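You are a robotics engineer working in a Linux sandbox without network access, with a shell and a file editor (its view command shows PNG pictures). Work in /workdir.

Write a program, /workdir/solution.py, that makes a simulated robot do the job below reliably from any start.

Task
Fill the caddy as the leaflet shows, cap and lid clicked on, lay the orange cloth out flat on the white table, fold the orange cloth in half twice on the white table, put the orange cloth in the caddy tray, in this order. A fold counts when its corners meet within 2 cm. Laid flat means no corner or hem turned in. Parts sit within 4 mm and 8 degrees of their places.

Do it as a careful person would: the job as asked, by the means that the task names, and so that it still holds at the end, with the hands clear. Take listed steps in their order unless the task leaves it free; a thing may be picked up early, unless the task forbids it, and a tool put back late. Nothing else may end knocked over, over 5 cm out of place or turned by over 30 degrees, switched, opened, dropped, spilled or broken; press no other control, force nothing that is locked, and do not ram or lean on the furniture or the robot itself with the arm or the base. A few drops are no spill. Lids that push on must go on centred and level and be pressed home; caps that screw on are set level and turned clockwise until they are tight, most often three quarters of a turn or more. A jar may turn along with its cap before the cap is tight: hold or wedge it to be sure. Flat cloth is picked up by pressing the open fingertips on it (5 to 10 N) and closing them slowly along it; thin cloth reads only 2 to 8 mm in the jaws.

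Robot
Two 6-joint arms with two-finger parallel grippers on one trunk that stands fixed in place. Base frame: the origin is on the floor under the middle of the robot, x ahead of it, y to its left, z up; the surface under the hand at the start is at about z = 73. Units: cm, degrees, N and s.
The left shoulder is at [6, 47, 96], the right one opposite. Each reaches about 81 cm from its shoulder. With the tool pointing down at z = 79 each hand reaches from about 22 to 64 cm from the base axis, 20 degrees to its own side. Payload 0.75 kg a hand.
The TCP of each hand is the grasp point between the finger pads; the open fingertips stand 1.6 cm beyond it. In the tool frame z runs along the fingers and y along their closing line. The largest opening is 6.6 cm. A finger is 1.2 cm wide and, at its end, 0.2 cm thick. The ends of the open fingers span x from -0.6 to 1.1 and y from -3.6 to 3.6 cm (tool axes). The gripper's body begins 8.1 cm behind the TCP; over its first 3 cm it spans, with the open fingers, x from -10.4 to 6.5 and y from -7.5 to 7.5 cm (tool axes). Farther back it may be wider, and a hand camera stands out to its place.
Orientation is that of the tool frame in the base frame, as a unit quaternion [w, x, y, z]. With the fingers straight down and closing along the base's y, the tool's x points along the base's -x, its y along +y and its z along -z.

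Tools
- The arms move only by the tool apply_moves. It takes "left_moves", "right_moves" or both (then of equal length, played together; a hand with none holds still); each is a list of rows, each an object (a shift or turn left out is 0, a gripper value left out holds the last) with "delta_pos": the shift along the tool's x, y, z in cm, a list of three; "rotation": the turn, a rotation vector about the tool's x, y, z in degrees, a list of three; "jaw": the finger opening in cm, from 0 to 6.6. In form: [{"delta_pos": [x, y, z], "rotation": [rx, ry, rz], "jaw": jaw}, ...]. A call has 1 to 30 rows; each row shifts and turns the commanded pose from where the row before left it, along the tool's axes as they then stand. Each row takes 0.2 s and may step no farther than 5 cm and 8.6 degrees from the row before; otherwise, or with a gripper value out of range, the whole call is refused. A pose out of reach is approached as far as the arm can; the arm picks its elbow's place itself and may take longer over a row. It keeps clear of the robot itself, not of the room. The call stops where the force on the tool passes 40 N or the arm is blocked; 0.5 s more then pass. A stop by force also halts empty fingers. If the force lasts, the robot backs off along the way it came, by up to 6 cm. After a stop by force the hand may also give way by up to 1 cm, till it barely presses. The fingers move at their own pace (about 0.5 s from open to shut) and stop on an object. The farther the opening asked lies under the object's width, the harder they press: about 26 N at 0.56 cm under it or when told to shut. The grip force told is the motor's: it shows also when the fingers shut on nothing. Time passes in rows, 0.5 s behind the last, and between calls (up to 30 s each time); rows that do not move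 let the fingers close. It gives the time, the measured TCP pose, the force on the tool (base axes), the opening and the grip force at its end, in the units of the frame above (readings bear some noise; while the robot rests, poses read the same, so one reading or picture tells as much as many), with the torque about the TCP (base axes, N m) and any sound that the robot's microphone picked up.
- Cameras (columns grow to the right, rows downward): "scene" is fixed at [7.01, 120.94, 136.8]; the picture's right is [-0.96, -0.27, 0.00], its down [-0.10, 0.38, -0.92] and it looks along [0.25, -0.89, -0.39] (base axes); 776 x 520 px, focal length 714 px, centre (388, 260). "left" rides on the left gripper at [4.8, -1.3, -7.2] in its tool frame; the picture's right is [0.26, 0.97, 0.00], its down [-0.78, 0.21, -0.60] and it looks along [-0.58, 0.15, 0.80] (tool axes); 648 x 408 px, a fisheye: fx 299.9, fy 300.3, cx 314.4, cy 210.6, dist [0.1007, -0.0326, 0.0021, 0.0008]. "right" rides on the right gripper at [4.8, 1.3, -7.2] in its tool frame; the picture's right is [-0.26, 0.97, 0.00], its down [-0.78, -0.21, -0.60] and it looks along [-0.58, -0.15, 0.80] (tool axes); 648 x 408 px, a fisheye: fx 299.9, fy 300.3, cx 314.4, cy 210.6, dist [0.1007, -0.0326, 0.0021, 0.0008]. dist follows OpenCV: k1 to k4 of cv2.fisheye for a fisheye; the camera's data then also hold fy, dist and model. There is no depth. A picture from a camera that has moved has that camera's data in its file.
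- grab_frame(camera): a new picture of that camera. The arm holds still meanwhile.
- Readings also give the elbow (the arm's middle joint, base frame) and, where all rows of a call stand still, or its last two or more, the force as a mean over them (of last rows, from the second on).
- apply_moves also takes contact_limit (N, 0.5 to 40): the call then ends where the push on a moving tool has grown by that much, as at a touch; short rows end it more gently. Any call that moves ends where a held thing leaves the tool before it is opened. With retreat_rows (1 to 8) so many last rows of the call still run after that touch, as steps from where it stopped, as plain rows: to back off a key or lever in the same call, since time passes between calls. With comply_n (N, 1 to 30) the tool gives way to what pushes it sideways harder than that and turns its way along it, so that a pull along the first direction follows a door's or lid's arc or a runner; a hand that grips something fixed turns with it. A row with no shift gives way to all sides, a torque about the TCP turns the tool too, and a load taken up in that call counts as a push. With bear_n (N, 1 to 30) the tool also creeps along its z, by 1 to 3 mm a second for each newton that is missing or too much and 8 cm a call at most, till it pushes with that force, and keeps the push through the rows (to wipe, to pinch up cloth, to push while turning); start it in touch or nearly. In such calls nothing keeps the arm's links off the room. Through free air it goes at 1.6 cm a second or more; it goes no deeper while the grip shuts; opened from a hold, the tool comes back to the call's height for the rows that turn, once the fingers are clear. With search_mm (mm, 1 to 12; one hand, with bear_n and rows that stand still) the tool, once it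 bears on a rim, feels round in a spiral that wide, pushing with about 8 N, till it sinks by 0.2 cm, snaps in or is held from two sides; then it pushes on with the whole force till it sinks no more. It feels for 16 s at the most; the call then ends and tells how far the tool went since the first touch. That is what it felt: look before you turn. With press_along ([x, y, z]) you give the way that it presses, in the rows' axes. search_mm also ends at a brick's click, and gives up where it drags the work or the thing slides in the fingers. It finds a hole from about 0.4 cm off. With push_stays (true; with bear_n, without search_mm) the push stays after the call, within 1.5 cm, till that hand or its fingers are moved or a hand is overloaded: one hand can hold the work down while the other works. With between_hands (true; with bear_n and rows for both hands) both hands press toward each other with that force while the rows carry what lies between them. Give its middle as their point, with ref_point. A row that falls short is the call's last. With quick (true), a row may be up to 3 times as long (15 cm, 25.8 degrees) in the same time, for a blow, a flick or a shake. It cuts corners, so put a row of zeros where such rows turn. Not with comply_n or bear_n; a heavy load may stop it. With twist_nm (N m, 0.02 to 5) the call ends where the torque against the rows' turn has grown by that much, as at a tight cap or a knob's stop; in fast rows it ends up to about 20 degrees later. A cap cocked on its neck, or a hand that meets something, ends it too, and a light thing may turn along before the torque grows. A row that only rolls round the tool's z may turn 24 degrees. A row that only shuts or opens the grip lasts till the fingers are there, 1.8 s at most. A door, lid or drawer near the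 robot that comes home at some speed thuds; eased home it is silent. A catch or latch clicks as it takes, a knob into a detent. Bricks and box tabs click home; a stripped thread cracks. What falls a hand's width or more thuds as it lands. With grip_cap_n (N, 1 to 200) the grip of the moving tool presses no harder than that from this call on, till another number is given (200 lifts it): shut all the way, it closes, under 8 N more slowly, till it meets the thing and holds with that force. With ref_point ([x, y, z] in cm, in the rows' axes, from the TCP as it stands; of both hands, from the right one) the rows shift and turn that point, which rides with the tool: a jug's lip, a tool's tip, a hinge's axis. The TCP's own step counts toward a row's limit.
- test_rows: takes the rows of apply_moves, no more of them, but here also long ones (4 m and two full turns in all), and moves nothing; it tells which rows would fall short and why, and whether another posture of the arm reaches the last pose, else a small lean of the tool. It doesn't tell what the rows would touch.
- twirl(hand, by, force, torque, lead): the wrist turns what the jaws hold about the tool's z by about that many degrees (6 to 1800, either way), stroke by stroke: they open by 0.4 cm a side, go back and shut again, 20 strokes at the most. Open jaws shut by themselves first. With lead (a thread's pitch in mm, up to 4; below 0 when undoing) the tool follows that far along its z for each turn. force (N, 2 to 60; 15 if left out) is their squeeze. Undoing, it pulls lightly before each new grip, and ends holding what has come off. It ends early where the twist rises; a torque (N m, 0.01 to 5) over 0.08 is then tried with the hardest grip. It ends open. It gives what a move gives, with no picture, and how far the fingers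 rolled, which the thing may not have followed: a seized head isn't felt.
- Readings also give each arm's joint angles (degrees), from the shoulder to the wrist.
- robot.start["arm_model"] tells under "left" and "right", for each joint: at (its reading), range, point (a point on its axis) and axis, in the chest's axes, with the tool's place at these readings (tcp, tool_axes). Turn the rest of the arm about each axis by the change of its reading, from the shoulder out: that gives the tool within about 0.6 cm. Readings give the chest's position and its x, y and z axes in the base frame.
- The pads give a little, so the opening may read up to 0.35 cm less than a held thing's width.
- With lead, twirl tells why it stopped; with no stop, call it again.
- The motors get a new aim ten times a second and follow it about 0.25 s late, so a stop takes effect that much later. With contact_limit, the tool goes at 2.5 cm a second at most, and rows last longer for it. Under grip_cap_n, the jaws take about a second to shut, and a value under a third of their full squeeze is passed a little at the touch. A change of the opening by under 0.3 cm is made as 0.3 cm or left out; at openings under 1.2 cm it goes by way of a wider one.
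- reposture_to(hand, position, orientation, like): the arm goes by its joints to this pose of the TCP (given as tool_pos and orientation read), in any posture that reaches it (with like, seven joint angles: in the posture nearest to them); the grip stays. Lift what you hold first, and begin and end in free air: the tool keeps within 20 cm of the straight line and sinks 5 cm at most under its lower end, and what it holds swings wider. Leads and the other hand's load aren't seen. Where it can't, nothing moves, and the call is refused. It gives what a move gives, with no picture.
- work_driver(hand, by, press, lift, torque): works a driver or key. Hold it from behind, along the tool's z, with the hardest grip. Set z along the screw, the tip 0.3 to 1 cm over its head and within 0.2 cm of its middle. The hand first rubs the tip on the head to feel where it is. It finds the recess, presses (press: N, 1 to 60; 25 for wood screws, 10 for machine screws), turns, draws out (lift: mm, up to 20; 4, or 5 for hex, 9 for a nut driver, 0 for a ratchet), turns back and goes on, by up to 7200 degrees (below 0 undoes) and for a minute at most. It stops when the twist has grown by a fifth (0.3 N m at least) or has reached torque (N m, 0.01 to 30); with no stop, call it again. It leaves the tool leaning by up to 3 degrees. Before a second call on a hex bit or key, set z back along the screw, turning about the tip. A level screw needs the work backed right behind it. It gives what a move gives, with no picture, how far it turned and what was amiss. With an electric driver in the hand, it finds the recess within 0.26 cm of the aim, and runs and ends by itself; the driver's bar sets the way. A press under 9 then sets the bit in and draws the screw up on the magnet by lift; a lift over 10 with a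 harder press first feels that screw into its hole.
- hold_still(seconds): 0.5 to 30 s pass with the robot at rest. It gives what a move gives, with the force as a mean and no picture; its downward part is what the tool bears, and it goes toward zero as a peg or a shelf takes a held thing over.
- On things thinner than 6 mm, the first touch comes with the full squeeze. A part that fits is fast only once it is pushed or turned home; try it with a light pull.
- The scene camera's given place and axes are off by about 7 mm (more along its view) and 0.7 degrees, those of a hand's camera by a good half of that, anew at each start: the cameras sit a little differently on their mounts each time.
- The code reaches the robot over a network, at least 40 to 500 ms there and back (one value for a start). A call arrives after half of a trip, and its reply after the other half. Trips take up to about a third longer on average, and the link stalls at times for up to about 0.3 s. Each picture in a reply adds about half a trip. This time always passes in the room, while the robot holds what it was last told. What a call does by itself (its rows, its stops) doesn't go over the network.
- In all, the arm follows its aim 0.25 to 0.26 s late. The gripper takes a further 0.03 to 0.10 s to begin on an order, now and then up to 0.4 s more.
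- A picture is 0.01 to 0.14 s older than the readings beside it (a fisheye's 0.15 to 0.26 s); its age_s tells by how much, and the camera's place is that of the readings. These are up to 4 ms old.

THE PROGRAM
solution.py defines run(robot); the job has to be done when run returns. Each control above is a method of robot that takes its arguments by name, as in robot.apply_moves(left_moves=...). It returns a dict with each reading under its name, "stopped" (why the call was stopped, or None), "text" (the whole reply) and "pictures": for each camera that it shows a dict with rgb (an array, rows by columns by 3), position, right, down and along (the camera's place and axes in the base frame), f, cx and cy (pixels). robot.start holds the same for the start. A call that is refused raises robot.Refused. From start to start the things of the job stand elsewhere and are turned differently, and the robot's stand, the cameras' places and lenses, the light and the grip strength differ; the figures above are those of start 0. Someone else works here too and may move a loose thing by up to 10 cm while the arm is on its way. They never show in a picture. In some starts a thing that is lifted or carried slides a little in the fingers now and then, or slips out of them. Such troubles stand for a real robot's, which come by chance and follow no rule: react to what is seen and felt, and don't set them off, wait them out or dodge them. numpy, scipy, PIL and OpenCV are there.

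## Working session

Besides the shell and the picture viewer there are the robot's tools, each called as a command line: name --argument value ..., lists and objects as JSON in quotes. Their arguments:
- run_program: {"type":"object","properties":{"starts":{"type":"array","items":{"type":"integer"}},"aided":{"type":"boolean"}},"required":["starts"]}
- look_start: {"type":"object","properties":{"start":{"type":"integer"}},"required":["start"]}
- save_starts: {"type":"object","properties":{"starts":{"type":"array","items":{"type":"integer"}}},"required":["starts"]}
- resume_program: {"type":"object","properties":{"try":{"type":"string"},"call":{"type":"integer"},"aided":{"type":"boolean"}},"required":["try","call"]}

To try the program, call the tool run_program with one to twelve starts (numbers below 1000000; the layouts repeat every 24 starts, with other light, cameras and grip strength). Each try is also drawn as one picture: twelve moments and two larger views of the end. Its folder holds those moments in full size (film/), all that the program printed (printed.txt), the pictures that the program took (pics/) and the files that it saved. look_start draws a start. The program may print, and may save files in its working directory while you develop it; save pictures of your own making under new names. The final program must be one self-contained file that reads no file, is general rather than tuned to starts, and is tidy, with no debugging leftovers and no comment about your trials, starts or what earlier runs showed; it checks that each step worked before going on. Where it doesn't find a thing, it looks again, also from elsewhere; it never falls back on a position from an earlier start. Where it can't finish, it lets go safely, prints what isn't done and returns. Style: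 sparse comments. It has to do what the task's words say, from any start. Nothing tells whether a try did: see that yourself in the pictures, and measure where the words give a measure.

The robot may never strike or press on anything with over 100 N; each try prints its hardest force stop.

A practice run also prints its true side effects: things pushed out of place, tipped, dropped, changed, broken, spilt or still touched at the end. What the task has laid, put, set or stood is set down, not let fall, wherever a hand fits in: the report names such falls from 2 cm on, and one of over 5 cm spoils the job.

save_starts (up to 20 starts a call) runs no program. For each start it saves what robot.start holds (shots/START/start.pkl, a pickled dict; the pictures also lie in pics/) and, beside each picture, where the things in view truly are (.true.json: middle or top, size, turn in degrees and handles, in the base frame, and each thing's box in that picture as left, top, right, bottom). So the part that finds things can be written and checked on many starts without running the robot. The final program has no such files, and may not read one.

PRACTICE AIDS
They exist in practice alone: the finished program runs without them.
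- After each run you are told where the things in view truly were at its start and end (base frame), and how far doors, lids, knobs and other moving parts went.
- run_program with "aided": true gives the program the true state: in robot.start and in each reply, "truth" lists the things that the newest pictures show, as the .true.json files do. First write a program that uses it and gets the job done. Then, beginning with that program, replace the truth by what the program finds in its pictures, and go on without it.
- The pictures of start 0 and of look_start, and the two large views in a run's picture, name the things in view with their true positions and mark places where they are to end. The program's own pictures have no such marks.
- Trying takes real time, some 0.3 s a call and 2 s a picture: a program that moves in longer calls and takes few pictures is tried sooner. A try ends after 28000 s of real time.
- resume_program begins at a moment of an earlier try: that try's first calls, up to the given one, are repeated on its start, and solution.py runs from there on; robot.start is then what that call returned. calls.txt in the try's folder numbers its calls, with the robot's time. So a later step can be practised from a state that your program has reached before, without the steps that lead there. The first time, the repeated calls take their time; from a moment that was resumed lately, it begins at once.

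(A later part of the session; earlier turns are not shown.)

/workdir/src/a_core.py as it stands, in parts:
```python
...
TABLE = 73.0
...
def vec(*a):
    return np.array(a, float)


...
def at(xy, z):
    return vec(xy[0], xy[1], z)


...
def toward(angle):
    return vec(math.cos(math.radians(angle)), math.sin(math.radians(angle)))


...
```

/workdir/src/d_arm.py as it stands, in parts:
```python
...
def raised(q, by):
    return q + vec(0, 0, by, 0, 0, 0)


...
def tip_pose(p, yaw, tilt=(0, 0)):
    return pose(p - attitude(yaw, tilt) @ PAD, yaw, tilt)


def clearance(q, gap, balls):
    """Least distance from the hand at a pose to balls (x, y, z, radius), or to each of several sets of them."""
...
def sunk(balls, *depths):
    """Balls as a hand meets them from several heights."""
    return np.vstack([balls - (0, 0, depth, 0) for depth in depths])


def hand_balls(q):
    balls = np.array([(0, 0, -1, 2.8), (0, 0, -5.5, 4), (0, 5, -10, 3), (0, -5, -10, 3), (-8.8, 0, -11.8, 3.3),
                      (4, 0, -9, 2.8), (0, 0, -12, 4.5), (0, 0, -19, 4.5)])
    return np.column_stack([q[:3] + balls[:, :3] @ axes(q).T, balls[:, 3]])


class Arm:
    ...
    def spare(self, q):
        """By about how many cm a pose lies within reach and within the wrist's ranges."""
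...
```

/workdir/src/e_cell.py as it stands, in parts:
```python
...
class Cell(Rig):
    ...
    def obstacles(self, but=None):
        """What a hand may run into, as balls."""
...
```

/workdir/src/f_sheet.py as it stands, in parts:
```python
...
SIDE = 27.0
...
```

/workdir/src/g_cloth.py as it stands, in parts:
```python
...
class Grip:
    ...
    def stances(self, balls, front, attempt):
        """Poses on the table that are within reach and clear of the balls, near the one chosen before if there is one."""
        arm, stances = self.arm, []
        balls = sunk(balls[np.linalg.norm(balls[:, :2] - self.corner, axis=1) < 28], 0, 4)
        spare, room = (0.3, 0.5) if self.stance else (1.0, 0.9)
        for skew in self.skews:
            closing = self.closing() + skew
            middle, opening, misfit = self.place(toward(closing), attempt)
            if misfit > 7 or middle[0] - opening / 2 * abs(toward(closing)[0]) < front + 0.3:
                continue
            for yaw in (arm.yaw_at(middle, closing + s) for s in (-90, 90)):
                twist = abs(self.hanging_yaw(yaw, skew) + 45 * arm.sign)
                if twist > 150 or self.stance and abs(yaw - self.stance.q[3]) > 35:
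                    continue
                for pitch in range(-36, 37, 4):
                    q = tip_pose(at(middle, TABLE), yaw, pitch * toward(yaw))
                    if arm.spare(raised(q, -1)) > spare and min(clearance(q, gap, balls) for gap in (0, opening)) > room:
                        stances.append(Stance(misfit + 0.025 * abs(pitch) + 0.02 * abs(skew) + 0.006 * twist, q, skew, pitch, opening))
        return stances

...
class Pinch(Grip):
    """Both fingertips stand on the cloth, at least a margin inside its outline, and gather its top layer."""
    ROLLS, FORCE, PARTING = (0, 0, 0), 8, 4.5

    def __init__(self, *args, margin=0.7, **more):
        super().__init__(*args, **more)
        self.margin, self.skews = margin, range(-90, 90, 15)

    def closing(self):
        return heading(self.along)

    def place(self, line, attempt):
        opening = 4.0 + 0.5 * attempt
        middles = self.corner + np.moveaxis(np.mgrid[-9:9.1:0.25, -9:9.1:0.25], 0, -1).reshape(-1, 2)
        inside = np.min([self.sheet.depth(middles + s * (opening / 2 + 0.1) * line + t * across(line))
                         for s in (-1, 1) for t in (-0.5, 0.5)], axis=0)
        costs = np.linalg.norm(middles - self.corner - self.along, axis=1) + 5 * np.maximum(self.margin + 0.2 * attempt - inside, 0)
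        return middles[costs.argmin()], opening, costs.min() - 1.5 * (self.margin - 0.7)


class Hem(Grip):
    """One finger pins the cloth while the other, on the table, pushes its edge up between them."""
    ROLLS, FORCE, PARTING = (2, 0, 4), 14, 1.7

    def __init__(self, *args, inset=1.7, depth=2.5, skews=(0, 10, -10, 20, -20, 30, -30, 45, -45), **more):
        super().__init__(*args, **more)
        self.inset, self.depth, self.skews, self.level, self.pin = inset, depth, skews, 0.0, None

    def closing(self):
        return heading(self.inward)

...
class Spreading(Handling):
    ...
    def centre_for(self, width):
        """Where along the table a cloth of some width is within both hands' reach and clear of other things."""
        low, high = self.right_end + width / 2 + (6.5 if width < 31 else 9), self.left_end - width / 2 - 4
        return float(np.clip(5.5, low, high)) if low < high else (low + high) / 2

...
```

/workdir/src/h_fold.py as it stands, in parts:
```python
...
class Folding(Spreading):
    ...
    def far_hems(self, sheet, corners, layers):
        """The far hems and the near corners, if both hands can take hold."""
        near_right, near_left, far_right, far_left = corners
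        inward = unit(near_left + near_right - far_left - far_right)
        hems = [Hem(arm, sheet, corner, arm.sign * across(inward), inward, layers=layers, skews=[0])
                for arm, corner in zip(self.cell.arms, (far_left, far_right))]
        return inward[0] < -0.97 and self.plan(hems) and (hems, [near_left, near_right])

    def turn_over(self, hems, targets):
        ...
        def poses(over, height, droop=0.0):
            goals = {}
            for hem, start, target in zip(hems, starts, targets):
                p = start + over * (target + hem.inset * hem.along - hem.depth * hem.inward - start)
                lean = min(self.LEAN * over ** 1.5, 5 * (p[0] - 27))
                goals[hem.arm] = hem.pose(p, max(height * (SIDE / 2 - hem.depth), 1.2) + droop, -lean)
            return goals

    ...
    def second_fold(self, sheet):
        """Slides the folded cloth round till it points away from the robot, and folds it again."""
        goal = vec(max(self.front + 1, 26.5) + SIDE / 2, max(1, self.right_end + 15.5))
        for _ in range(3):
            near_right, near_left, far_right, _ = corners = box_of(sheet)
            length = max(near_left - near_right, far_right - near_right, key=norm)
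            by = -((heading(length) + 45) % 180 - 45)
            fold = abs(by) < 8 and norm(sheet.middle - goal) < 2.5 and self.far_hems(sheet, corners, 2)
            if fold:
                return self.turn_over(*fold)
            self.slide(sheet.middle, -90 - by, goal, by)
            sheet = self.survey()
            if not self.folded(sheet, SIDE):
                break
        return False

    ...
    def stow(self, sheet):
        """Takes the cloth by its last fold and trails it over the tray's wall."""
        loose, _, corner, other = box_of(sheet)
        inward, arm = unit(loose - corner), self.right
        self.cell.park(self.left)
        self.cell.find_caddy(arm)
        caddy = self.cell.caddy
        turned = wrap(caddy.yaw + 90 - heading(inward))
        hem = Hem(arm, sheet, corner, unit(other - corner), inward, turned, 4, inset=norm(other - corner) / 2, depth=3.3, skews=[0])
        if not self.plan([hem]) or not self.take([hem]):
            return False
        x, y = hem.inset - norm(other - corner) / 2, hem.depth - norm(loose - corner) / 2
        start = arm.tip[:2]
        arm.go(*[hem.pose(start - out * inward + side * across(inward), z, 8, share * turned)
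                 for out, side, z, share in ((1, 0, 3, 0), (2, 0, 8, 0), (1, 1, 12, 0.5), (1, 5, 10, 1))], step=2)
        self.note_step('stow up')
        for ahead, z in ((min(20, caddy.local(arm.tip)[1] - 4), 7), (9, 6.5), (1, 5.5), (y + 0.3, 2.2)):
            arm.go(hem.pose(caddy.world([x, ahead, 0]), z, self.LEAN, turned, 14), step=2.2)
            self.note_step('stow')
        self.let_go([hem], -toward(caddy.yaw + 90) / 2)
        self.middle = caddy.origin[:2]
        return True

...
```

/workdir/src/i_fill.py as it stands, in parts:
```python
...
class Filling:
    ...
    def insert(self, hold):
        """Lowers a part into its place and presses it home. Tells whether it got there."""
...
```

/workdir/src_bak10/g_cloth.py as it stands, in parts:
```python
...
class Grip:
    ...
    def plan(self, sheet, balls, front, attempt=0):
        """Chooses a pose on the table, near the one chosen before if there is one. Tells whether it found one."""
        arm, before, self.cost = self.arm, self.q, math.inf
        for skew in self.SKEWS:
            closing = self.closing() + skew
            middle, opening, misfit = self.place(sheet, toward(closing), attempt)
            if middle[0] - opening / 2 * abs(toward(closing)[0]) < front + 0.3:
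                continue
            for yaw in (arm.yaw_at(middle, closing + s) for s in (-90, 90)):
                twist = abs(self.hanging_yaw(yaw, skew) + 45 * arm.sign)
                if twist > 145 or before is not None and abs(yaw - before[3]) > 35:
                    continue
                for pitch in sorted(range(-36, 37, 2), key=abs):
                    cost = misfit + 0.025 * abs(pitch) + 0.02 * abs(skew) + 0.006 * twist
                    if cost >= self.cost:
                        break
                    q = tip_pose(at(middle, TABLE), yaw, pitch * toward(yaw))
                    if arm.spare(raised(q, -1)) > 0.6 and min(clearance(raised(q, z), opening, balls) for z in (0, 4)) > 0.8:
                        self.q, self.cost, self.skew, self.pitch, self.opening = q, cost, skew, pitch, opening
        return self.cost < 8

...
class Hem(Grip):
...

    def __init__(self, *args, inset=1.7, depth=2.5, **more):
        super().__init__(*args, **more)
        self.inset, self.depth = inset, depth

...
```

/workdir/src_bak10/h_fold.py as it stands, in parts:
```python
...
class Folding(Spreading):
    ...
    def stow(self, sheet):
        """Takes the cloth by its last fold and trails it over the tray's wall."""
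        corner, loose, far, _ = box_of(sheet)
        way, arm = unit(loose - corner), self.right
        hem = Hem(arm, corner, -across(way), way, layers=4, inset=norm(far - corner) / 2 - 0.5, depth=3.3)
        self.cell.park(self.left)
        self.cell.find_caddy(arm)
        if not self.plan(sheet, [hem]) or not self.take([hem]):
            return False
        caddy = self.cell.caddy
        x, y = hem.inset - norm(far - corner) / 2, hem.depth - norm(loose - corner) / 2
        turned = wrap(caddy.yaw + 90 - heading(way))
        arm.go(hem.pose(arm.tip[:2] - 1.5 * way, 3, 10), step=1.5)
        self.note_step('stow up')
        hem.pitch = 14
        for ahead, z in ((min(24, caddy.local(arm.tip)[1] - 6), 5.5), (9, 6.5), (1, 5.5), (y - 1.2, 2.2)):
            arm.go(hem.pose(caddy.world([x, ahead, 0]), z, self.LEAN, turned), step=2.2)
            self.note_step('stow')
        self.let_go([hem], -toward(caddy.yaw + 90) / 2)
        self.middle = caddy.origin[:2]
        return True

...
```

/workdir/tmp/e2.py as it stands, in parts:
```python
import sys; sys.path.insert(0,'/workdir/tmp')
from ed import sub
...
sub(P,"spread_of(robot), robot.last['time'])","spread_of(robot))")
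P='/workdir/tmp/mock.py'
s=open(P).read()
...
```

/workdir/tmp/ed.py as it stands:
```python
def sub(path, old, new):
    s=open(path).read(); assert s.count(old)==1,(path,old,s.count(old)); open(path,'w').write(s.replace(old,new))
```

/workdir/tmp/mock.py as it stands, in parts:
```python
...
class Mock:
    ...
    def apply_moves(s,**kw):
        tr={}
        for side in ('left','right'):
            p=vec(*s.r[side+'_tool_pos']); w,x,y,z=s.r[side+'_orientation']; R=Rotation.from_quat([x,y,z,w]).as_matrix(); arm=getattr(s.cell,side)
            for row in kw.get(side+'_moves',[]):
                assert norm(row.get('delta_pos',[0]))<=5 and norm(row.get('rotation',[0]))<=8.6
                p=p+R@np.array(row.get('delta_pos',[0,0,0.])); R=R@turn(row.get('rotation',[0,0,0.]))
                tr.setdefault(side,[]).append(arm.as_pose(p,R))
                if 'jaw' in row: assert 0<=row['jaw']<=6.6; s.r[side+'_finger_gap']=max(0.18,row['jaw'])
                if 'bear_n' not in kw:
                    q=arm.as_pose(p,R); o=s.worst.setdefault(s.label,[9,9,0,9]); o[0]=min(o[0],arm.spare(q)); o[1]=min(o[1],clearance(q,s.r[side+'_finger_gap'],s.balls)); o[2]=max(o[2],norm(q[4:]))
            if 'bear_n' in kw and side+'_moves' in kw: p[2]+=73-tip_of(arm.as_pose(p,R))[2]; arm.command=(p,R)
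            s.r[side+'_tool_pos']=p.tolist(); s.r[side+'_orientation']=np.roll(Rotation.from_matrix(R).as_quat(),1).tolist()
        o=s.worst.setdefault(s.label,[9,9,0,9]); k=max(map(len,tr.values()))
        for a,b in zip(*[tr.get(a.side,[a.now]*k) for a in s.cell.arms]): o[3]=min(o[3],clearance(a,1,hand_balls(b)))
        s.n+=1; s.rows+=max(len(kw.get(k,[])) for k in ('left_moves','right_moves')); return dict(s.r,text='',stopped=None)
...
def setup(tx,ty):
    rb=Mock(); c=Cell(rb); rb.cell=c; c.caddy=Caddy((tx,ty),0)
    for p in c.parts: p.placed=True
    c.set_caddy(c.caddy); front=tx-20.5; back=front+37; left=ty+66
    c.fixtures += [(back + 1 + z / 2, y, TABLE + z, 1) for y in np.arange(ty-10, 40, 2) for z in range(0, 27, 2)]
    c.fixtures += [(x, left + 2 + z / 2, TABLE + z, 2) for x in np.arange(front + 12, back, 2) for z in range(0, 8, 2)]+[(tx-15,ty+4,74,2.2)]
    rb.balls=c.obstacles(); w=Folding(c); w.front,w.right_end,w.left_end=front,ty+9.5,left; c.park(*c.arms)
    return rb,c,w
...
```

```bash
cd /workdir; cat > tmp/mk2.py <<'EOF'
from mock import *
for tx,ty in ((45.3,-20),(45.3,-25),(45.3,-40),(50.3,-25),(50.3,-30)):
    rb,c,w=setup(tx,ty); f=w.front; y=w.centre_for(27); balls=c.obstacles()
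    n=f+(2.8 if tx<48 else 1.5); print('tray',tx,ty)
    g=vec(max(f + 1, 26.5) + SIDE / 2, max(1, w.right_end + 15.5))
    for name,arm,p in (('f1',c.right,vec(n+27-0.9,y-11.8)),('f2',c.right,vec(g[0]+12.6,g[1]-4.9)),('f2',c.left,vec(g[0]+12.6,g[1]+4.9))):
        for yaw in (90,-90):
            out=[]
            for pitch in range(0,41,4):
                pp=pitch*np.sign(yaw)*-arm.sign
                q=tip_pose(at(p,TABLE),yaw,pp*toward(yaw)); out.append('%d:%.1f/%.1f'%(pitch,arm.spare(raised(q,-1)),clearance(q,3.3,sunk(balls,0,4))))
            print('  ',name,arm.side[0],p,yaw,' '.join(out))
EOF
cd /workdir; python tmp/mk2.py
```

```text
tray 45.3 -20
   f1 r [53.7 -2.3] 90 0:-6.0/4.1 4:-5.0/3.4 8:-4.1/2.6 12:-3.2/1.8 16:-2.4/1.0 20:-1.6/0.1 24:-0.9/-0.6 28:-0.3/-0.9 32:0.2/-0.9 36:0.6/-1.0 40:0.8/-1.6
   f1 r [53.7 -2.3] -90 0:-5.6/-0.4 4:-4.6/-0.8 8:-3.7/-0.9 12:-2.8/-0.9 16:-2.0/-0.9 20:-1.3/-0.9 24:-0.6/-0.9 28:-0.1/-0.9 32:0.4/-0.9 36:0.7/-1.5 40:0.9/-1.6
   f2 r [52.6  0.1] 90 0:-6.9/5.8 4:-5.9/5.7 8:-4.9/5.2 12:-3.9/4.4 16:-3.1/3.5 20:-2.2/2.6 24:-1.5/1.8 28:-0.9/0.9 32:-0.3/0.4 36:0.1/0.2 40:0.4/-0.2
   f2 r [52.6  0.1] -90 0:-6.5/1.2 4:-5.4/0.6 8:-4.5/0.3 12:-3.5/0.2 16:-2.7/0.2 20:-1.9/0.2 24:-1.2/0.2 28:-0.6/-0.1 32:-0.1/-0.4 36:0.2/-0.5 40:0.5/-0.8
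   f2 l [52.6  9.9] 90 0:0.1/5.8 4:0.9/5.6 8:1.8/5.5 12:2.5/5.3 16:3.2/5.1 20:3.8/5.0 24:4.3/4.8 28:4.6/4.4 32:4.9/4.2 36:5.1/4.0 40:5.1/3.8
   f2 l [52.6  9.9] -90 0:-0.3/5.8 4:0.6/5.7 8:1.4/5.5 12:2.2/5.4 16:2.9/5.2 20:3.5/5.0 24:4.1/4.9 28:4.5/4.7 32:4.8/4.3 36:5.0/4.1 40:5.1/3.9
tray 45.3 -25
   f1 r [53.7 -6.3] 90 0:-3.4/4.8 4:-2.5/4.4 8:-1.6/3.6 12:-0.7/2.8 16:0.0/1.9 20:0.7/1.0 24:1.3/0.1 28:1.8/-0.7 32:2.2/-0.9 36:2.5/-0.9 40:2.7/-1.2
   f1 r [53.7 -6.3] -90 0:-3.0/-0.4 4:-2.1/-0.8 8:-1.2/-0.9 12:-0.4/-0.9 16:0.3/-0.9 20:1.0/-0.9 24:1.6/-0.9 28:2.0/-0.9 32:2.4/-0.9 36:2.6/-0.9 40:2.7/-1.5
   f2 r [52.6 -3.9] 90 0:-4.2/5.8 4:-3.2/5.7 8:-2.3/5.5 12:-1.4/5.3 16:-0.5/4.4 20:0.2/3.5 24:0.9/2.6 28:1.4/1.6 32:1.9/0.8 36:2.2/0.3 40:2.4/0.2
   f2 r [52.6 -3.9] -90 0:-3.7/1.9 4:-2.8/1.2 8:-1.9/0.7 12:-1.0/0.3 16:-0.2/0.2 20:0.5/0.2 24:1.1/0.2 28:1.6/-0.1 32:2.0/-0.4 36:2.3/-0.5 40:2.5/-0.5
   f2 l [52.6  5.9] 90 0:-2.4/5.8 4:-1.5/5.6 8:-0.6/5.5 12:0.2/5.3 16:1.0/5.2 20:1.6/5.0 24:2.2/4.7 28:2.7/4.5 32:3.1/4.2 36:3.3/4.0 40:3.4/3.7
   f2 l [52.6  5.9] -90 0:-2.9/5.8 4:-1.9/5.7 8:-1.0/5.5 12:-0.1/5.3 16:0.7/5.2 20:1.4/5.1 24:2.0/4.9 28:2.5/4.6 32:2.9/4.4 36:3.2/4.2 40:3.4/3.9
tray 45.3 -40
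   f1 r [53.7 -6.3] 90 0:-3.4/4.8 4:-2.5/4.7 8:-1.6/4.6 12:-0.7/4.4 16:0.0/4.2 20:0.7/4.0 24:1.3/3.9 28:1.8/3.7 32:2.2/3.4 36:2.5/3.1 40:2.7/3.0
   f1 r [53.7 -6.3] -90 0:-3.0/4.8 4:-2.1/4.7 8:-1.2/4.5 12:-0.4/4.3 16:0.3/4.2 20:1.0/4.0 24:1.6/3.8 28:2.0/3.5 32:2.4/3.3 36:2.6/2.9 40:2.7/1.2
   f2 r [52.6 -3.9] 90 0:-4.2/5.8 4:-3.2/5.7 8:-2.3/5.5 12:-1.4/5.4 16:-0.5/5.2 20:0.2/5.0 24:0.9/4.9 28:1.4/4.7 32:1.9/4.3 36:2.2/4.1 40:2.4/3.9
   f2 r [52.6 -3.9] -90 0:-3.7/5.8 4:-2.8/5.6 8:-1.9/5.5 12:-1.0/5.3 16:-0.2/5.1 20:0.5/5.0 24:1.1/4.8 28:1.6/4.4 32:2.0/4.2 36:2.3/4.0 40:2.5/3.3
   f2 l [52.6  5.9] 90 0:-2.4/5.8 4:-1.5/5.6 8:-0.6/5.5 12:0.2/5.3 16:1.0/5.1 20:1.6/5.0 24:2.2/4.8 28:2.7/4.4 32:3.1/3.8 36:3.3/2.4 40:3.4/1.0
   f2 l [52.6  5.9] -90 0:-2.9/5.8 4:-1.9/5.7 8:-1.0/5.5 12:-0.1/5.4 16:0.7/5.2 20:1.4/5.0 24:2.0/4.9 28:2.5/4.7 32:2.9/4.3 36:3.2/4.1 40:3.4/3.9
tray 50.3 -25
   f1 r [57.4 -6.3] 90 0:-6.2/5.3 4:-5.3/4.7 8:-4.4/3.9 12:-3.6/3.2 16:-2.9/2.4 20:-2.2/1.6 24:-1.6/1.0 28:-1.1/0.5 32:-0.7/0.4 36:-0.4/-0.2 40:-0.3/-1.2
   f1 r [57.4 -6.3] -90 0:-5.8/0.7 4:-4.9/0.5 8:-4.1/0.4 12:-3.3/0.4 16:-2.6/0.4 20:-2.0/0.4 24:-1.4/0.4 28:-1.0/0.1 32:-0.6/-0.3 36:-0.4/-0.8 40:-0.2/-1.5
   f2 r [56.9 -3.9] 90 0:-7.3/6.4 4:-6.4/6.3 8:-5.5/6.1 12:-4.6/5.5 16:-3.9/4.7 20:-3.1/3.8 24:-2.5/2.9 28:-2.0/2.1 32:-1.5/1.4 36:-1.2/1.0 40:-0.9/0.6
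   f2 r [56.9 -3.9] -90 0:-6.9/2.3 4:-6.0/1.7 8:-5.1/1.3 12:-4.3/1.0 16:-3.5/0.9 20:-2.9/0.9 24:-2.3/0.9 28:-1.7/0.3 32:-1.3/0.1 36:-1.0/-0.5 40:-0.9/-0.5
   f2 l [56.9  5.9] 90 0:-5.7/6.4 4:-4.8/6.3 8:-3.9/6.1 12:-3.1/6.0 16:-2.4/5.8 20:-1.8/5.6 24:-1.2/5.3 28:-0.7/5.1 32:-0.4/4.9 36:-0.1/4.6 40:0.0/4.3
   f2 l [56.9  5.9] -90 0:-6.1/6.4 4:-5.1/6.3 8:-4.3/6.1 12:-3.5/6.0 16:-2.7/5.9 20:-2.0/5.8 24:-1.4/5.5 28:-0.9/5.2 32:-0.5/5.0 36:-0.2/4.8 40:-0.0/4.6
tray 50.3 -30
   f1 r [57.4 -6.3] 90 0:-6.2/5.9 4:-5.3/5.8 8:-4.4/5.7 12:-3.6/5.6 16:-2.9/5.4 20:-2.2/5.3 24:-1.6/4.8 28:-1.1/3.7 32:-0.7/2.6 36:-0.4/1.6 40:-0.3/0.8
   f1 r [57.4 -6.3] -90 0:-5.8/4.3 4:-4.9/3.6 8:-4.1/2.8 12:-3.3/2.1 16:-2.6/1.3 20:-2.0/0.7 24:-1.4/0.4 28:-1.0/0.4 32:-0.6/-0.1 36:-0.4/-0.5 40:-0.2/-0.5
   f2 r [56.9 -3.9] 90 0:-7.3/6.4 4:-6.4/6.3 8:-5.5/6.1 12:-4.6/6.0 16:-3.9/5.9 20:-3.1/5.7 24:-2.5/5.5 28:-2.0/5.2 32:-1.5/4.7 36:-1.2/3.5 40:-0.9/2.3
   f2 r [56.9 -3.9] -90 0:-6.9/6.4 4:-6.0/6.0 8:-5.1/5.2 12:-4.3/4.4 16:-3.5/3.5 20:-2.9/2.6 24:-2.3/1.7 28:-1.7/1.1 32:-1.3/0.6 36:-1.0/-0.2 40:-0.9/-0.5
   f2 l [56.9  5.9] 90 0:-5.7/6.4 4:-4.8/6.2 8:-3.9/6.1 12:-3.1/5.9 16:-2.4/5.8 20:-1.8/5.6 24:-1.2/5.3 28:-0.7/5.1 32:-0.4/4.8 36:-0.1/4.7 40:0.0/4.4
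   f2 l [56.9  5.9] -90 0:-6.1/6.4 4:-5.1/6.3 8:-4.3/6.1 12:-3.5/6.0 16:-2.7/5.9 20:-2.0/5.7 24:-1.4/5.5 28:-0.9/5.2 32:-0.5/5.0 36:-0.2/4.7 40:-0.0/4.6
```

```bash
cd /workdir; cat > tmp/e3.py <<'EOF'
import sys; sys.path.insert(0,'/workdir/tmp')
from ed import sub
P='/workdir/src/h_fold.py'
sub(P,"inward, layers=layers, skews=[0])","inward, layers=layers)")
sub(P,"1.2) + droop, -lean)","1.2) + droop, -lean, -over * hem.stance.skew)")
sub(P,"max(1, self.right_end + 15.5))","max(0, self.right_end + 13.5))")
sub(P,", depth=3.3, skews=[0])",", depth=3.3)")
P='/workdir/src/g_cloth.py'
sub(P,"""inset=1.7, depth=2.5, skews=(0, 10, -10, 20, -20, 30, -30, 45, -45), **more):""","""inset=1.7, depth=2.5, **more):""")
sub(P,"self.inset, self.depth, self.skews, self.level, self.pin = inset, depth, skews, 0.0, None","self.inset, self.depth, self.level, self.pin = inset, depth, 0.0, None")
sub(P,"ROLLS, FORCE, PARTING = (2, 0, 4), 14, 1.7","SKEWS, ROLLS, FORCE, PARTING = range(-40, 41, 10), (2, 0, 4), 14, 1.7")
sub(P,"ROLLS, FORCE, PARTING = (0, 0, 0), 8, 4.5","SKEWS, ROLLS, FORCE, PARTING = range(-90, 90, 15), (0, 0, 0), 8, 4.5")
sub(P,"self.margin, self.skews = margin, range(-90, 90, 15)","self.margin = margin")
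sub(P,"self.skews","self.SKEWS")
P='/workdir/tmp/mock.py'
sub(P,"""o[3]=min(o[3],clearance(a,1,hand_balls(b)))""","""
            m=clearance(a,1,hand_balls(b)); o[3]=min(o[3],m)
            if m<0 and len(sys.argv)>2: print('      HIT',s.label,s.n,a.round(),b.round(),round(m,1))""")
EOF
python tmp/e3.py; python tmp/mock.py 0 v | cut -c1-400
```

```text
tray 45.3 -20 y 9.5
   flat True False
    slide [40.  3.] 0 -90
      HIT fold2 17 [35.  9. 84. 90. 16. -1.] [35. -3. 84. 88. 17. 22.] -1.7
      HIT fold2 17 [34.  8. 84. 90. 17.  5.] [34. -3. 84. 88. 18. 22.] -3.3
      HIT fold2 17 [34.  8. 83. 90. 18. 11.] [33. -3. 83. 88. 19. 22.] -3.3
      HIT fold2 17 [33.  8. 82. 90. 19. 18.] [33. -3. 82. 88. 19. 22.] -3.3
      HIT fold2 17 [32.  8. 82. 90. 20. 24.] [32. -3. 82. 89. 20. 21.] -3.3
      HIT fold2 17 [32.  8. 82. 90. 20. 24.] [32. -3. 82. 89. 20. 21.] -3.3
      HIT fold2 18 [32.  8. 83. 90. 20. 24.] [32. -3. 83. 89. 20. 21.] -3.3
      HIT fold2 18 [32.  8. 82. 90. 19. 25.] [31. -3. 82. 89. 19. 21.] -3.3
      HIT fold2 18 [31.  8. 81. 90. 18. 26.] [31. -3. 81. 89. 18. 20.] -3.3
      HIT fold2 18 [31.  8. 80. 90. 17. 26.] [30. -3. 80. 89. 17. 19.] -3.6
      HIT fold2 18 [30.  8. 79. 90. 16. 27.] [30. -3. 79. 89. 16. 19.] -4.4
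      HIT fold2 18 [30.  8. 78. 90. 15. 28.] [30. -3. 78. 90. 15. 18.] -4.5
      HIT fold2 19 [30.  8. 78. 90. 15. 28.] [30. -2. 78. 90. 16. 18.] -4.5
      HIT fold2 19 [30.  8. 78. 90. 15. 28.] [30. -2. 79. 90. 16. 19.] -4.5
      HIT fold2 19 [29.  8. 78. 90. 15. 22.] [30. -2. 78. 90. 15. 19.] -3.3
      HIT fold2 19 [29.  8. 78. 90. 14. 16.] [29. -2. 78. 90. 14. 19.] -3.3
      HIT fold2 19 [29.  8. 77. 90. 13. 10.] [29. -2. 78. 90. 14. 20.] -3.3
      HIT fold2 19 [29.  8. 77. 90. 13.  4.] [29. -2. 77. 90. 13. 20.] -3.3
      HIT fold2 19 [29.  8. 77. 90. 12. -2.] [29. -2. 77. 90. 12. 20.] -3.0
      HIT fold2 19 [29.  9. 76. 90. 11. -8.] [29. -2. 77. 90. 12. 20.] -1.5
    True True
    True True ['Hl y90 s0 p-20', 'Hr y80 s-10 p24', 'Hr y90 s0 p8']
    {'': [6.1, 9.0, 1.2, 9.0], 'survey': [1.1, 3.4, 23.4, 1.4], 'slide': [1.9, 7.2, 12.0, 9.0], 'fold2': [0.7, 0.1, 31.9, -4.5], 'stow': [0.8, 3.7, 28.7, 9.0]} 331 1
tray 45.3 -25 y 5.5
   flat True True
    slide [40.  0.] 0 -90
      HIT fold2 29 [34.  6. 84. 90. 17. -0.] [34. -6. 84. 90. 17. 22.] -1.8
      HIT fold2 29 [34.  6. 83. 90. 18.  6.] [33. -6. 83. 90. 18. 21.] -3.3
      HIT fold2 29 [33.  6. 82. 90. 19. 12.] [33. -6. 83. 90. 19. 21.] -3.3
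      HIT fold2 29 [32.  6. 82. 90. 20. 18.] [32. -6. 82. 90. 20. 20.] -3.3
      HIT fold2 29 [32.  6. 82. 90. 20. 18.] [32. -6. 82. 90. 20. 20.] -3.3
      HIT fold2 30 [32.  6. 82. 90. 20. 18.] [32. -6. 82. 90. 20. 21.] -3.3
      HIT fold2 30 [32.  6. 81. 90. 19. 19.] [31. -6. 81. 90. 19. 20.] -3.3
      HIT fold2 30 [31.  6. 80. 90. 18. 20.] [31. -6. 80. 90. 17. 19.] -3.3
      HIT fold2 30 [31.  6. 79. 90. 17. 21.] [30. -6. 80. 90. 16. 18.] -3.3
      HIT fold2 30 [30.  6. 78. 90. 16. 22.] [30. -5. 79. 90. 15. 17.] -3.3
      HIT fold2 30 [30.  6. 77. 90. 15. 22.] [29. -5. 78. 90. 14. 17.] -3.3
      HIT fold2 31 [30.  6. 77. 90. 15. 22.] [29. -5. 78. 90. 14. 17.] -3.3
      HIT fold2 31 [30.  6. 77. 90. 15. 22.] [30. -5. 78. 90. 14. 17.] -3.3
      HIT fold2 31 [30.  6. 77. 90. 15. 16.] [29. -5. 78. 90. 13. 18.] -3.3
      HIT fold2 31 [29.  6. 77. 90. 14.  9.] [29. -5. 78. 90. 13. 18.] -3.3
      HIT fold2 31 [29.  6. 77. 90. 13.  3.] [29. -5. 77. 90. 12. 18.] -3.3
      HIT fold2 31 [29.  6. 76. 90. 12. -3.] [29. -5. 77. 90. 11. 18.] -2.6
      HIT fold2 31 [ 29.   6.  76.  90.  12. -10.] [29. -5. 77. 90. 10. 19.] -0.9
    True True
    True True ['Hl y-89 s0 p0', 'Hr y90 s0 p20', 'Hl y90 s0 p-24', 'Hr y90 s0 p24', 'Hr y90 s0 p0']
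    {'': [6.1, 9.0, 1.2, 9.0], 'survey': [2.5, 3.2, 21.2, 2.0], 'fold1': [0.5, 0.1, 26.6, 2.3], 'slide': [5.0, 7.4, 12.5, 9.0], 'fold2': [0.6, 0.0, 28.5, -3.3], 'stow': [0.8, 3.7, 28.7, 9.0]} 410 2
tray 45.3 -40 y 5.5
   flat True True
    slide [40.  0.] 0 -90
      HIT fold2 29 [ 36.   6.  85. -90.  15. -28.] [36. -6. 85. 90. 15. 28.] -0.1
      HIT fold2 29 [ 35.   6.  84. -90.  17. -25.] [35. -6. 84. 90. 17. 25.] -1.7
      HIT fold2 29 [ 33.   6.  83. -90.  18. -22.] [33. -6. 83. 90. 18. 21.] -3.3
      HIT fold2 29 [ 32.   5.  82. -90.  20. -18.] [32. -5. 82. 90. 20. 18.] -3.3
      HIT fold2 29 [ 32.   5.  82. -90.  20. -18.] [32. -5. 82. 90. 20. 18.] -3.3
      HIT fold2 30 [ 32.   6.  82. -90.  19. -18.] [32. -5. 83. 90. 20. 19.] -3.3
      HIT fold2 30 [ 32.   6.  81. -90.  18. -17.] [32. -5. 82. 90. 19. 18.] -3.3
      HIT fold2 30 [ 31.   6.  80. -90.  17. -17.] [31. -5. 81. 90. 18. 18.] -3.3
      HIT fold2 30 [ 31.   6.  79. -90.  17. -16.] [31. -5. 80. 90. 16. 17.] -3.3
      HIT fold2 30 [ 30.   6.  78. -90.  16. -16.] [30. -5. 79. 90. 15. 17.] -3.3
      HIT fold2 30 [ 30.   6.  77. -90.  15. -16.] [30. -5. 78. 90. 14. 17.] -3.3
      HIT fold2 31 [ 30.   6.  77. -90.  15. -16.] [30. -5. 78. 90. 14. 17.] -3.3
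      HIT fold2 31 [ 29.   6.  77. -90.  14. -16.] [29. -5. 78. 90. 13. 21.] -3.3
      HIT fold2 31 [ 29.   6.  77. -90.  13. -16.] [29. -5. 77. 90. 12. 26.] -3.3
      HIT fold2 31 [ 29.   6.  77. -90.  13. -16.] [29. -6. 77. 90. 13. 30.] -2.3
      HIT fold2 31 [ 29.   6.  77. -90.  12. -16.] [29. -6. 77. 90. 13. 35.] -1.1
      HIT fold2 31 [ 29.   5.  76. -90.  12. -16.] [29. -6. 76. 90. 11. 37.] -0.4
    True True
    True True ['Hl y-89 s0 p0', 'Hr y90 s0 p20', 'Hl y-89 s0 p32', 'Hr y90 s0 p36', 'Hr y90 s0 p0']
    {'': [6.1, 9.0, 1.2, 9.0], 'survey': [0.1, 1.2, 48.1, 2.9], 'fold1': [0.5, 0.1, 26.6, 2.3], 'slide': [5.0, 7.4, 12.5, 9.0], 'fold2': [-2.2, -0.7, 44.0, -3.3], 'stow': [1.0, 4.3, 28.7, 9.0]} 381 2
tray 50.3 -25 y 5.5
   flat True True
    slide [44.3  0. ] 0 -90
      HIT fold2 29 [ 39.   6.  84. -88.  18. -27.] [39. -6. 84. 88. 18. 25.] -0.8
      HIT fold2 29 [ 38.   6.  83. -88.  19. -23.] [37. -6. 83. 88. 19. 22.] -2.5
      HIT fold2 29 [ 36.   6.  82. -88.  20. -19.] [36. -6. 82. 88. 20. 19.] -3.3
      HIT fold2 29 [ 36.   6.  82. -88.  20. -19.] [36. -6. 82. 88. 20. 19.] -3.3
      HIT fold2 30 [ 36.   6.  82. -88.  20. -19.] [36. -5. 83. 89. 20. 20.] -3.3
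      HIT fold2 30 [ 36.   6.  81. -89.  20. -18.] [36. -5. 82. 89. 21. 19.] -3.3
      HIT fold2 30 [ 35.   6.  80. -89.  21. -18.] [35. -5. 81. 89. 22. 18.] -3.3
      HIT fold2 30 [ 35.   6.  79. -89.  22. -17.] [35. -5. 80. 89. 23. 18.] -3.3
      HIT fold2 30 [ 34.   6.  78. -89.  23. -16.] [34. -5. 79. 89. 23. 17.] -3.3
      HIT fold2 30 [ 33.   6.  77. -90.  23. -15.] [34. -5. 78. 90. 24. 16.] -3.3
      HIT fold2 31 [ 33.   6.  77. -90.  23. -16.] [34. -5. 78. 90. 24. 16.] -3.3
      HIT fold2 31 [ 33.   6.  77. -90.  23. -16.] [33. -5. 77. 90. 24. 16.] -3.3
      HIT fold2 31 [ 33.   6.  77. -90.  24. -15.] [33. -5. 77. 90. 24. 15.] -3.3
      HIT fold2 31 [ 33.   5.  76. -90.  24. -15.] [33. -5. 77. 90. 24. 15.] -3.3
      HIT fold2 31 [ 33.   5.  76. -90.  24. -15.] [33. -5. 76. 90. 24. 15.] -3.3
      HIT fold2 31 [ 33.   5.  76. -90.  25. -14.] [32. -5. 76. 90. 25. 14.] -3.3
      HIT fold2 32 [ 33.   5.  76. -90.  25. -14.] [32. -5. 76. 90. 25. 14.] -3.3
      HIT fold2 32 [ 33.   5.  76. -90.  25. -14.] [32. -5. 76. 90. 25. 14.] -3.3
      HIT fold2 32 [ 33.   5.  76. -90.  25. -14.] [32. -5. 76. 90. 25. 14.] -3.3
      HIT fold2 33 [ 32.   5.  76. -90.  25. -14.] [32. -5. 76. 90. 25. 14.] -3.3
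      HIT fold2 33 [ 31.   6.  77. -90.  25. -14.] [31. -5. 77. 90. 25. 14.] -3.3
      HIT fold2 33 [ 31.   6.  78. -90.  25. -14.] [30. -6. 78. 90. 25. 14.] -3.3
      HIT fold2 33 [ 30.   6.  79. -90.  25. -14.] [30. -6. 79. 90. 25. 14.] -3.3
      HIT fold2 33 [ 30.   6.  80. -90.  25. -14.] [30. -6. 80. 90. 25. 14.] -3.3
      HIT fold2 33 [ 30.   6.  81. -90.  25. -14.] [30. -6. 81. 90. 25. 14.] -3.3
      HIT fold2 33 [ 30.   6.  83. -90.  25. -14.] [30. -6. 83. 90. 25. 14.] -3.3
    True True
      HIT survey 34 [ 30.   6.  83. -90.  25. -14.] [30. -6. 83. 90. 25. 14.] -3.3
      HIT survey 34 [ 30.   8.  87. -90.  22. -13.] [30. -8. 87. 90. 22. 13.] -2.9
    True True ['Hl y-89 s0 p4', 'Hr y80 s-10 p28', 'Hl y-80 s10 p36', 'Hr y80 s-10 p32', 'Hr y89 s0 p8']
    {'': [6.1, 9.0, 1.2, 9.0], 'survey': [2.4, 3.0, 29.0, -3.3], 'fold1': [0.5, 0.9, 31.3, 3.2], 'slide': [2.3, 9.0, 12.5, 9.0], 'fold2': [0.6, 0.6, 38.6, -3.3], 'stow': [0.7, 3.6, 28.7, 9.0]} 373 2
tray 50.3 -30 y 5.5
   flat True True
    slide [44.3  0. ] 0 -90
      HIT fold2 29 [ 39.   6.  84. -88.  18. -25.] [39. -6. 84. 88. 18. 27.] -0.7
      HIT fold2 29 [ 38.   6.  83. -88.  19. -22.] [37. -6. 83. 88. 19. 23.] -2.5
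      HIT fold2 29 [ 36.   6.  82. -88.  20. -19.] [36. -6. 82. 88. 20. 19.] -3.3
      HIT fold2 29 [ 36.   6.  82. -88.  20. -19.] [36. -6. 82. 88. 20. 19.] -3.3
      HIT fold2 30 [ 36.   6.  82. -88.  20. -19.] [36. -5. 83. 89. 20. 20.] -3.3
      HIT fold2 30 [ 36.   6.  81. -89.  20. -18.] [36. -5. 82. 89. 21. 19.] -3.3
      HIT fold2 30 [ 35.   6.  80. -89.  21. -18.] [35. -5. 81. 89. 22. 18.] -3.3
      HIT fold2 30 [ 35.   6.  79. -89.  22. -17.] [35. -5. 80. 89. 23. 18.] -3.3
      HIT fold2 30 [ 34.   6.  78. -89.  23. -16.] [34. -5. 79. 89. 23. 17.] -3.3
      HIT fold2 30 [ 33.   6.  77. -90.  23. -15.] [34. -5. 78. 90. 24. 16.] -3.3
      HIT fold2 31 [ 33.   6.  77. -90.  23. -16.] [34. -5. 78. 90. 24. 16.] -3.3
      HIT fold2 31 [ 33.   6.  77. -90.  23. -15.] [33. -5. 78. 90. 24. 16.] -3.3
      HIT fold2 31 [ 33.   6.  77. -90.  24. -15.] [33. -5. 77. 90. 24. 16.] -3.3
      HIT fold2 31 [ 33.   5.  76. -90.  24. -15.] [33. -5. 77. 90. 24. 15.] -3.3
      HIT fold2 31 [ 33.   5.  76. -90.  24. -15.] [33. -5. 76. 90. 25. 15.] -3.3
      HIT fold2 31 [ 32.   5.  76. -90.  25. -14.] [32. -5. 76. 90. 25. 14.] -3.3
      HIT fold2 32 [ 32.   5.  76. -90.  25. -14.] [32. -5. 76. 90. 25. 14.] -3.3
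      HIT fold2 32 [ 32.   5.  76. -90.  25. -14.] [32. -5. 76. 90. 25. 14.] -3.3
      HIT fold2 32 [ 32.   5.  76. -90.  25. -14.] [32. -5. 76. 90. 25. 14.] -3.3
      HIT fold2 33 [ 32.   5.  76. -90.  25. -14.] [32. -5. 76. 90. 25. 14.] -3.3
      HIT fold2 33 [ 31.   6.  77. -90.  25. -14.] [31. -5. 77. 90. 25. 14.] -3.3
      HIT fold2 33 [ 31.   6.  78. -90.  25. -14.] [30. -6. 78. 90. 25. 14.] -3.3
      HIT fold2 33 [ 30.   6.  79. -90.  25. -14.] [30. -6. 79. 90. 25. 14.] -3.3
      HIT fold2 33 [ 30.   6.  80. -90.  25. -14.] [30. -6. 80. 90. 25. 14.] -3.3
      HIT fold2 33 [ 30.   6.  81. -90.  25. -14.] [30. -6. 81. 90. 25. 14.] -3.3
      HIT fold2 33 [ 30.   6.  83. -90.  25. -14.] [30. -6. 83. 90. 25. 14.] -3.3
    True True
      HIT survey 34 [ 30.   6.  83. -90.  25. -14.] [30. -6. 83. 90. 25. 14.] -3.3
      HIT survey 34 [ 30.   8.  87. -90.  22. -13.] [30. -8. 87. 90. 22. 13.] -2.9
    True True ['Hl y-89 s0 p4', 'Hr y80 s-10 p28', 'Hl y-80 s10 p32', 'Hr y80 s-10 p36', 'Hr y89 s0 p8']
    {'': [6.1, 9.0, 1.2, 9.0], 'survey': [2.2, 3.0, 29.0, -3.3], 'fold1': [0.5, 1.3, 31.3, 3.2], 'slide': [2.3, 9.0, 12.5, 9.0], 'fold2': [0.6, 0.7, 38.6, -3.3], 'stow': [0.7, 3.6, 28.7, 9.0]} 375 2
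```

```bash
cd /workdir; cat > tmp/mk3.py <<'EOF'
from mock import *
for tx,ty in ((45.3,-20),(45.3,-25),(50.3,-25)):
    rb,c,w=setup(tx,ty); f=w.front; balls=sunk(c.obstacles(),0,4); arm=c.right; print('tray',tx,ty)
    for x in np.array([26,27.5,29])+f-(1.5 if tx>48 else 0):
        out=[]
        for y in np.arange(-10,3,2.):
            r=[]
            for base in (90,-90):
                best=(-9,0,0)
                for skew in range(-40,41,10):
                    for pitch in range(0,41,4):
                        yaw=base+skew; pp=pitch*np.sign(base)
                        q=tip_pose(at((x,y),TABLE),yaw,pp*toward(yaw)); m=min(arm.spare(raised(q,-1)),clearance(q,3.3,balls),1.2)
                        best=max(best,(round(m,1),-abs(skew)*0.02-pitch*0.025,skew,pitch))
                r.append('%.1f(%d,%d)'%(best[0],best[2],best[3]))
            out.append('y%d '%y+'/'.join(r))
        print('  x',x,' '.join(out))
EOF
cd /workdir; python tmp/mk3.py
```

```text
tray 45.3 -20
  x 50.8 y-10 -0.3(-40,24)/-0.3(-40,20) y-8 0.7(0,4)/0.5(10,4) y-6 1.2(-40,8)/0.8(0,8) y-4 1.2(0,20)/1.2(0,16) y-2 1.2(-10,20)/1.2(0,24) y0 1.2(-10,28)/1.2(-10,24) y2 1.2(-10,36)/1.2(-20,28)
  x 52.3 y-10 -0.4(-40,28)/-0.4(-40,24) y-8 -0.1(0,8)/-0.0(0,4) y-6 0.3(0,16)/0.5(0,12) y-4 1.2(-40,16)/1.2(-40,28) y-2 1.2(-30,20)/1.2(-30,20) y0 1.2(-20,28)/1.2(-20,28) y2 1.2(-20,36)/1.2(-30,28)
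  x 53.8 y-10 -0.5(-40,36)/-0.5(-30,40) y-8 -0.8(-10,8)/-0.6(-40,36) y-6 -0.4(-10,16)/-0.3(-10,12) y-4 0.3(-40,16)/0.3(-40,16) y-2 1.2(-40,24)/1.0(-40,28) y0 1.2(-30,32)/1.2(-30,28) y2 1.2(-30,36)/0.3(-20,32)
tray 45.3 -25
  x 50.8 y-10 1.2(0,4)/1.2(0,0) y-8 1.2(0,8)/1.2(0,8) y-6 1.2(0,12)/1.2(0,12) y-4 1.2(0,20)/1.2(0,16) y-2 1.2(-10,20)/1.2(0,24) y0 1.2(0,36)/1.2(-10,24) y2 1.2(-10,36)/1.2(-20,28)
  x 52.3 y-10 1.2(-10,8)/1.2(-10,4) y-8 1.2(0,12)/1.2(-10,8) y-6 1.2(0,20)/1.2(-10,16) y-4 1.2(-10,20)/1.2(-10,20) y-2 1.2(0,36)/1.2(-10,24) y0 1.2(-10,32)/1.2(-20,28) y2 1.2(-10,40)/1.2(-20,32)
  x 53.8 y-10 1.1(-20,8)/0.5(-10,8) y-8 1.2(-20,16)/1.2(-20,12) y-6 1.2(-10,20)/1.2(-10,20) y-4 1.2(-10,28)/1.2(-10,24) y-2 1.2(-10,32)/1.2(-20,28) y0 1.2(-10,40)/1.2(-30,28) y2 1.2(-20,40)/1.1(-30,32)
tray 50.3 -25
  x 54.3 y-10 1.2(0,16)/1.2(0,12) y-8 1.2(0,20)/1.2(0,20) y-6 1.2(0,28)/1.2(-10,20) y-4 1.2(-10,28)/1.2(-10,28) y-2 1.2(-10,36)/1.2(-20,28) y0 1.2(-20,36)/1.1(-30,28) y2 1.2(-30,36)/1.1(-30,36)
  x 55.8 y-10 1.2(-30,16)/1.2(-30,12) y-8 1.2(-20,20)/1.2(-20,20) y-6 1.2(-10,28)/1.2(-20,24) y-4 1.2(-10,36)/1.2(-20,28) y-2 1.2(-20,36)/1.2(-30,28) y0 1.2(-30,36)/1.1(-40,32) y2 1.2(-40,40)/1.2(-40,40)
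  x 57.3 y-10 0.8(-40,16)/0.8(-40,16) y-8 1.2(-40,20)/1.2(-40,20) y-6 1.2(-30,28)/1.2(-30,24) y-4 1.2(-20,36)/1.2(-30,28) y-2 1.2(-30,36)/0.7(-40,28) y0 1.2(-40,40)/0.5(-40,36) y2 0.4(-40,40)/0.7(-40,40)
```

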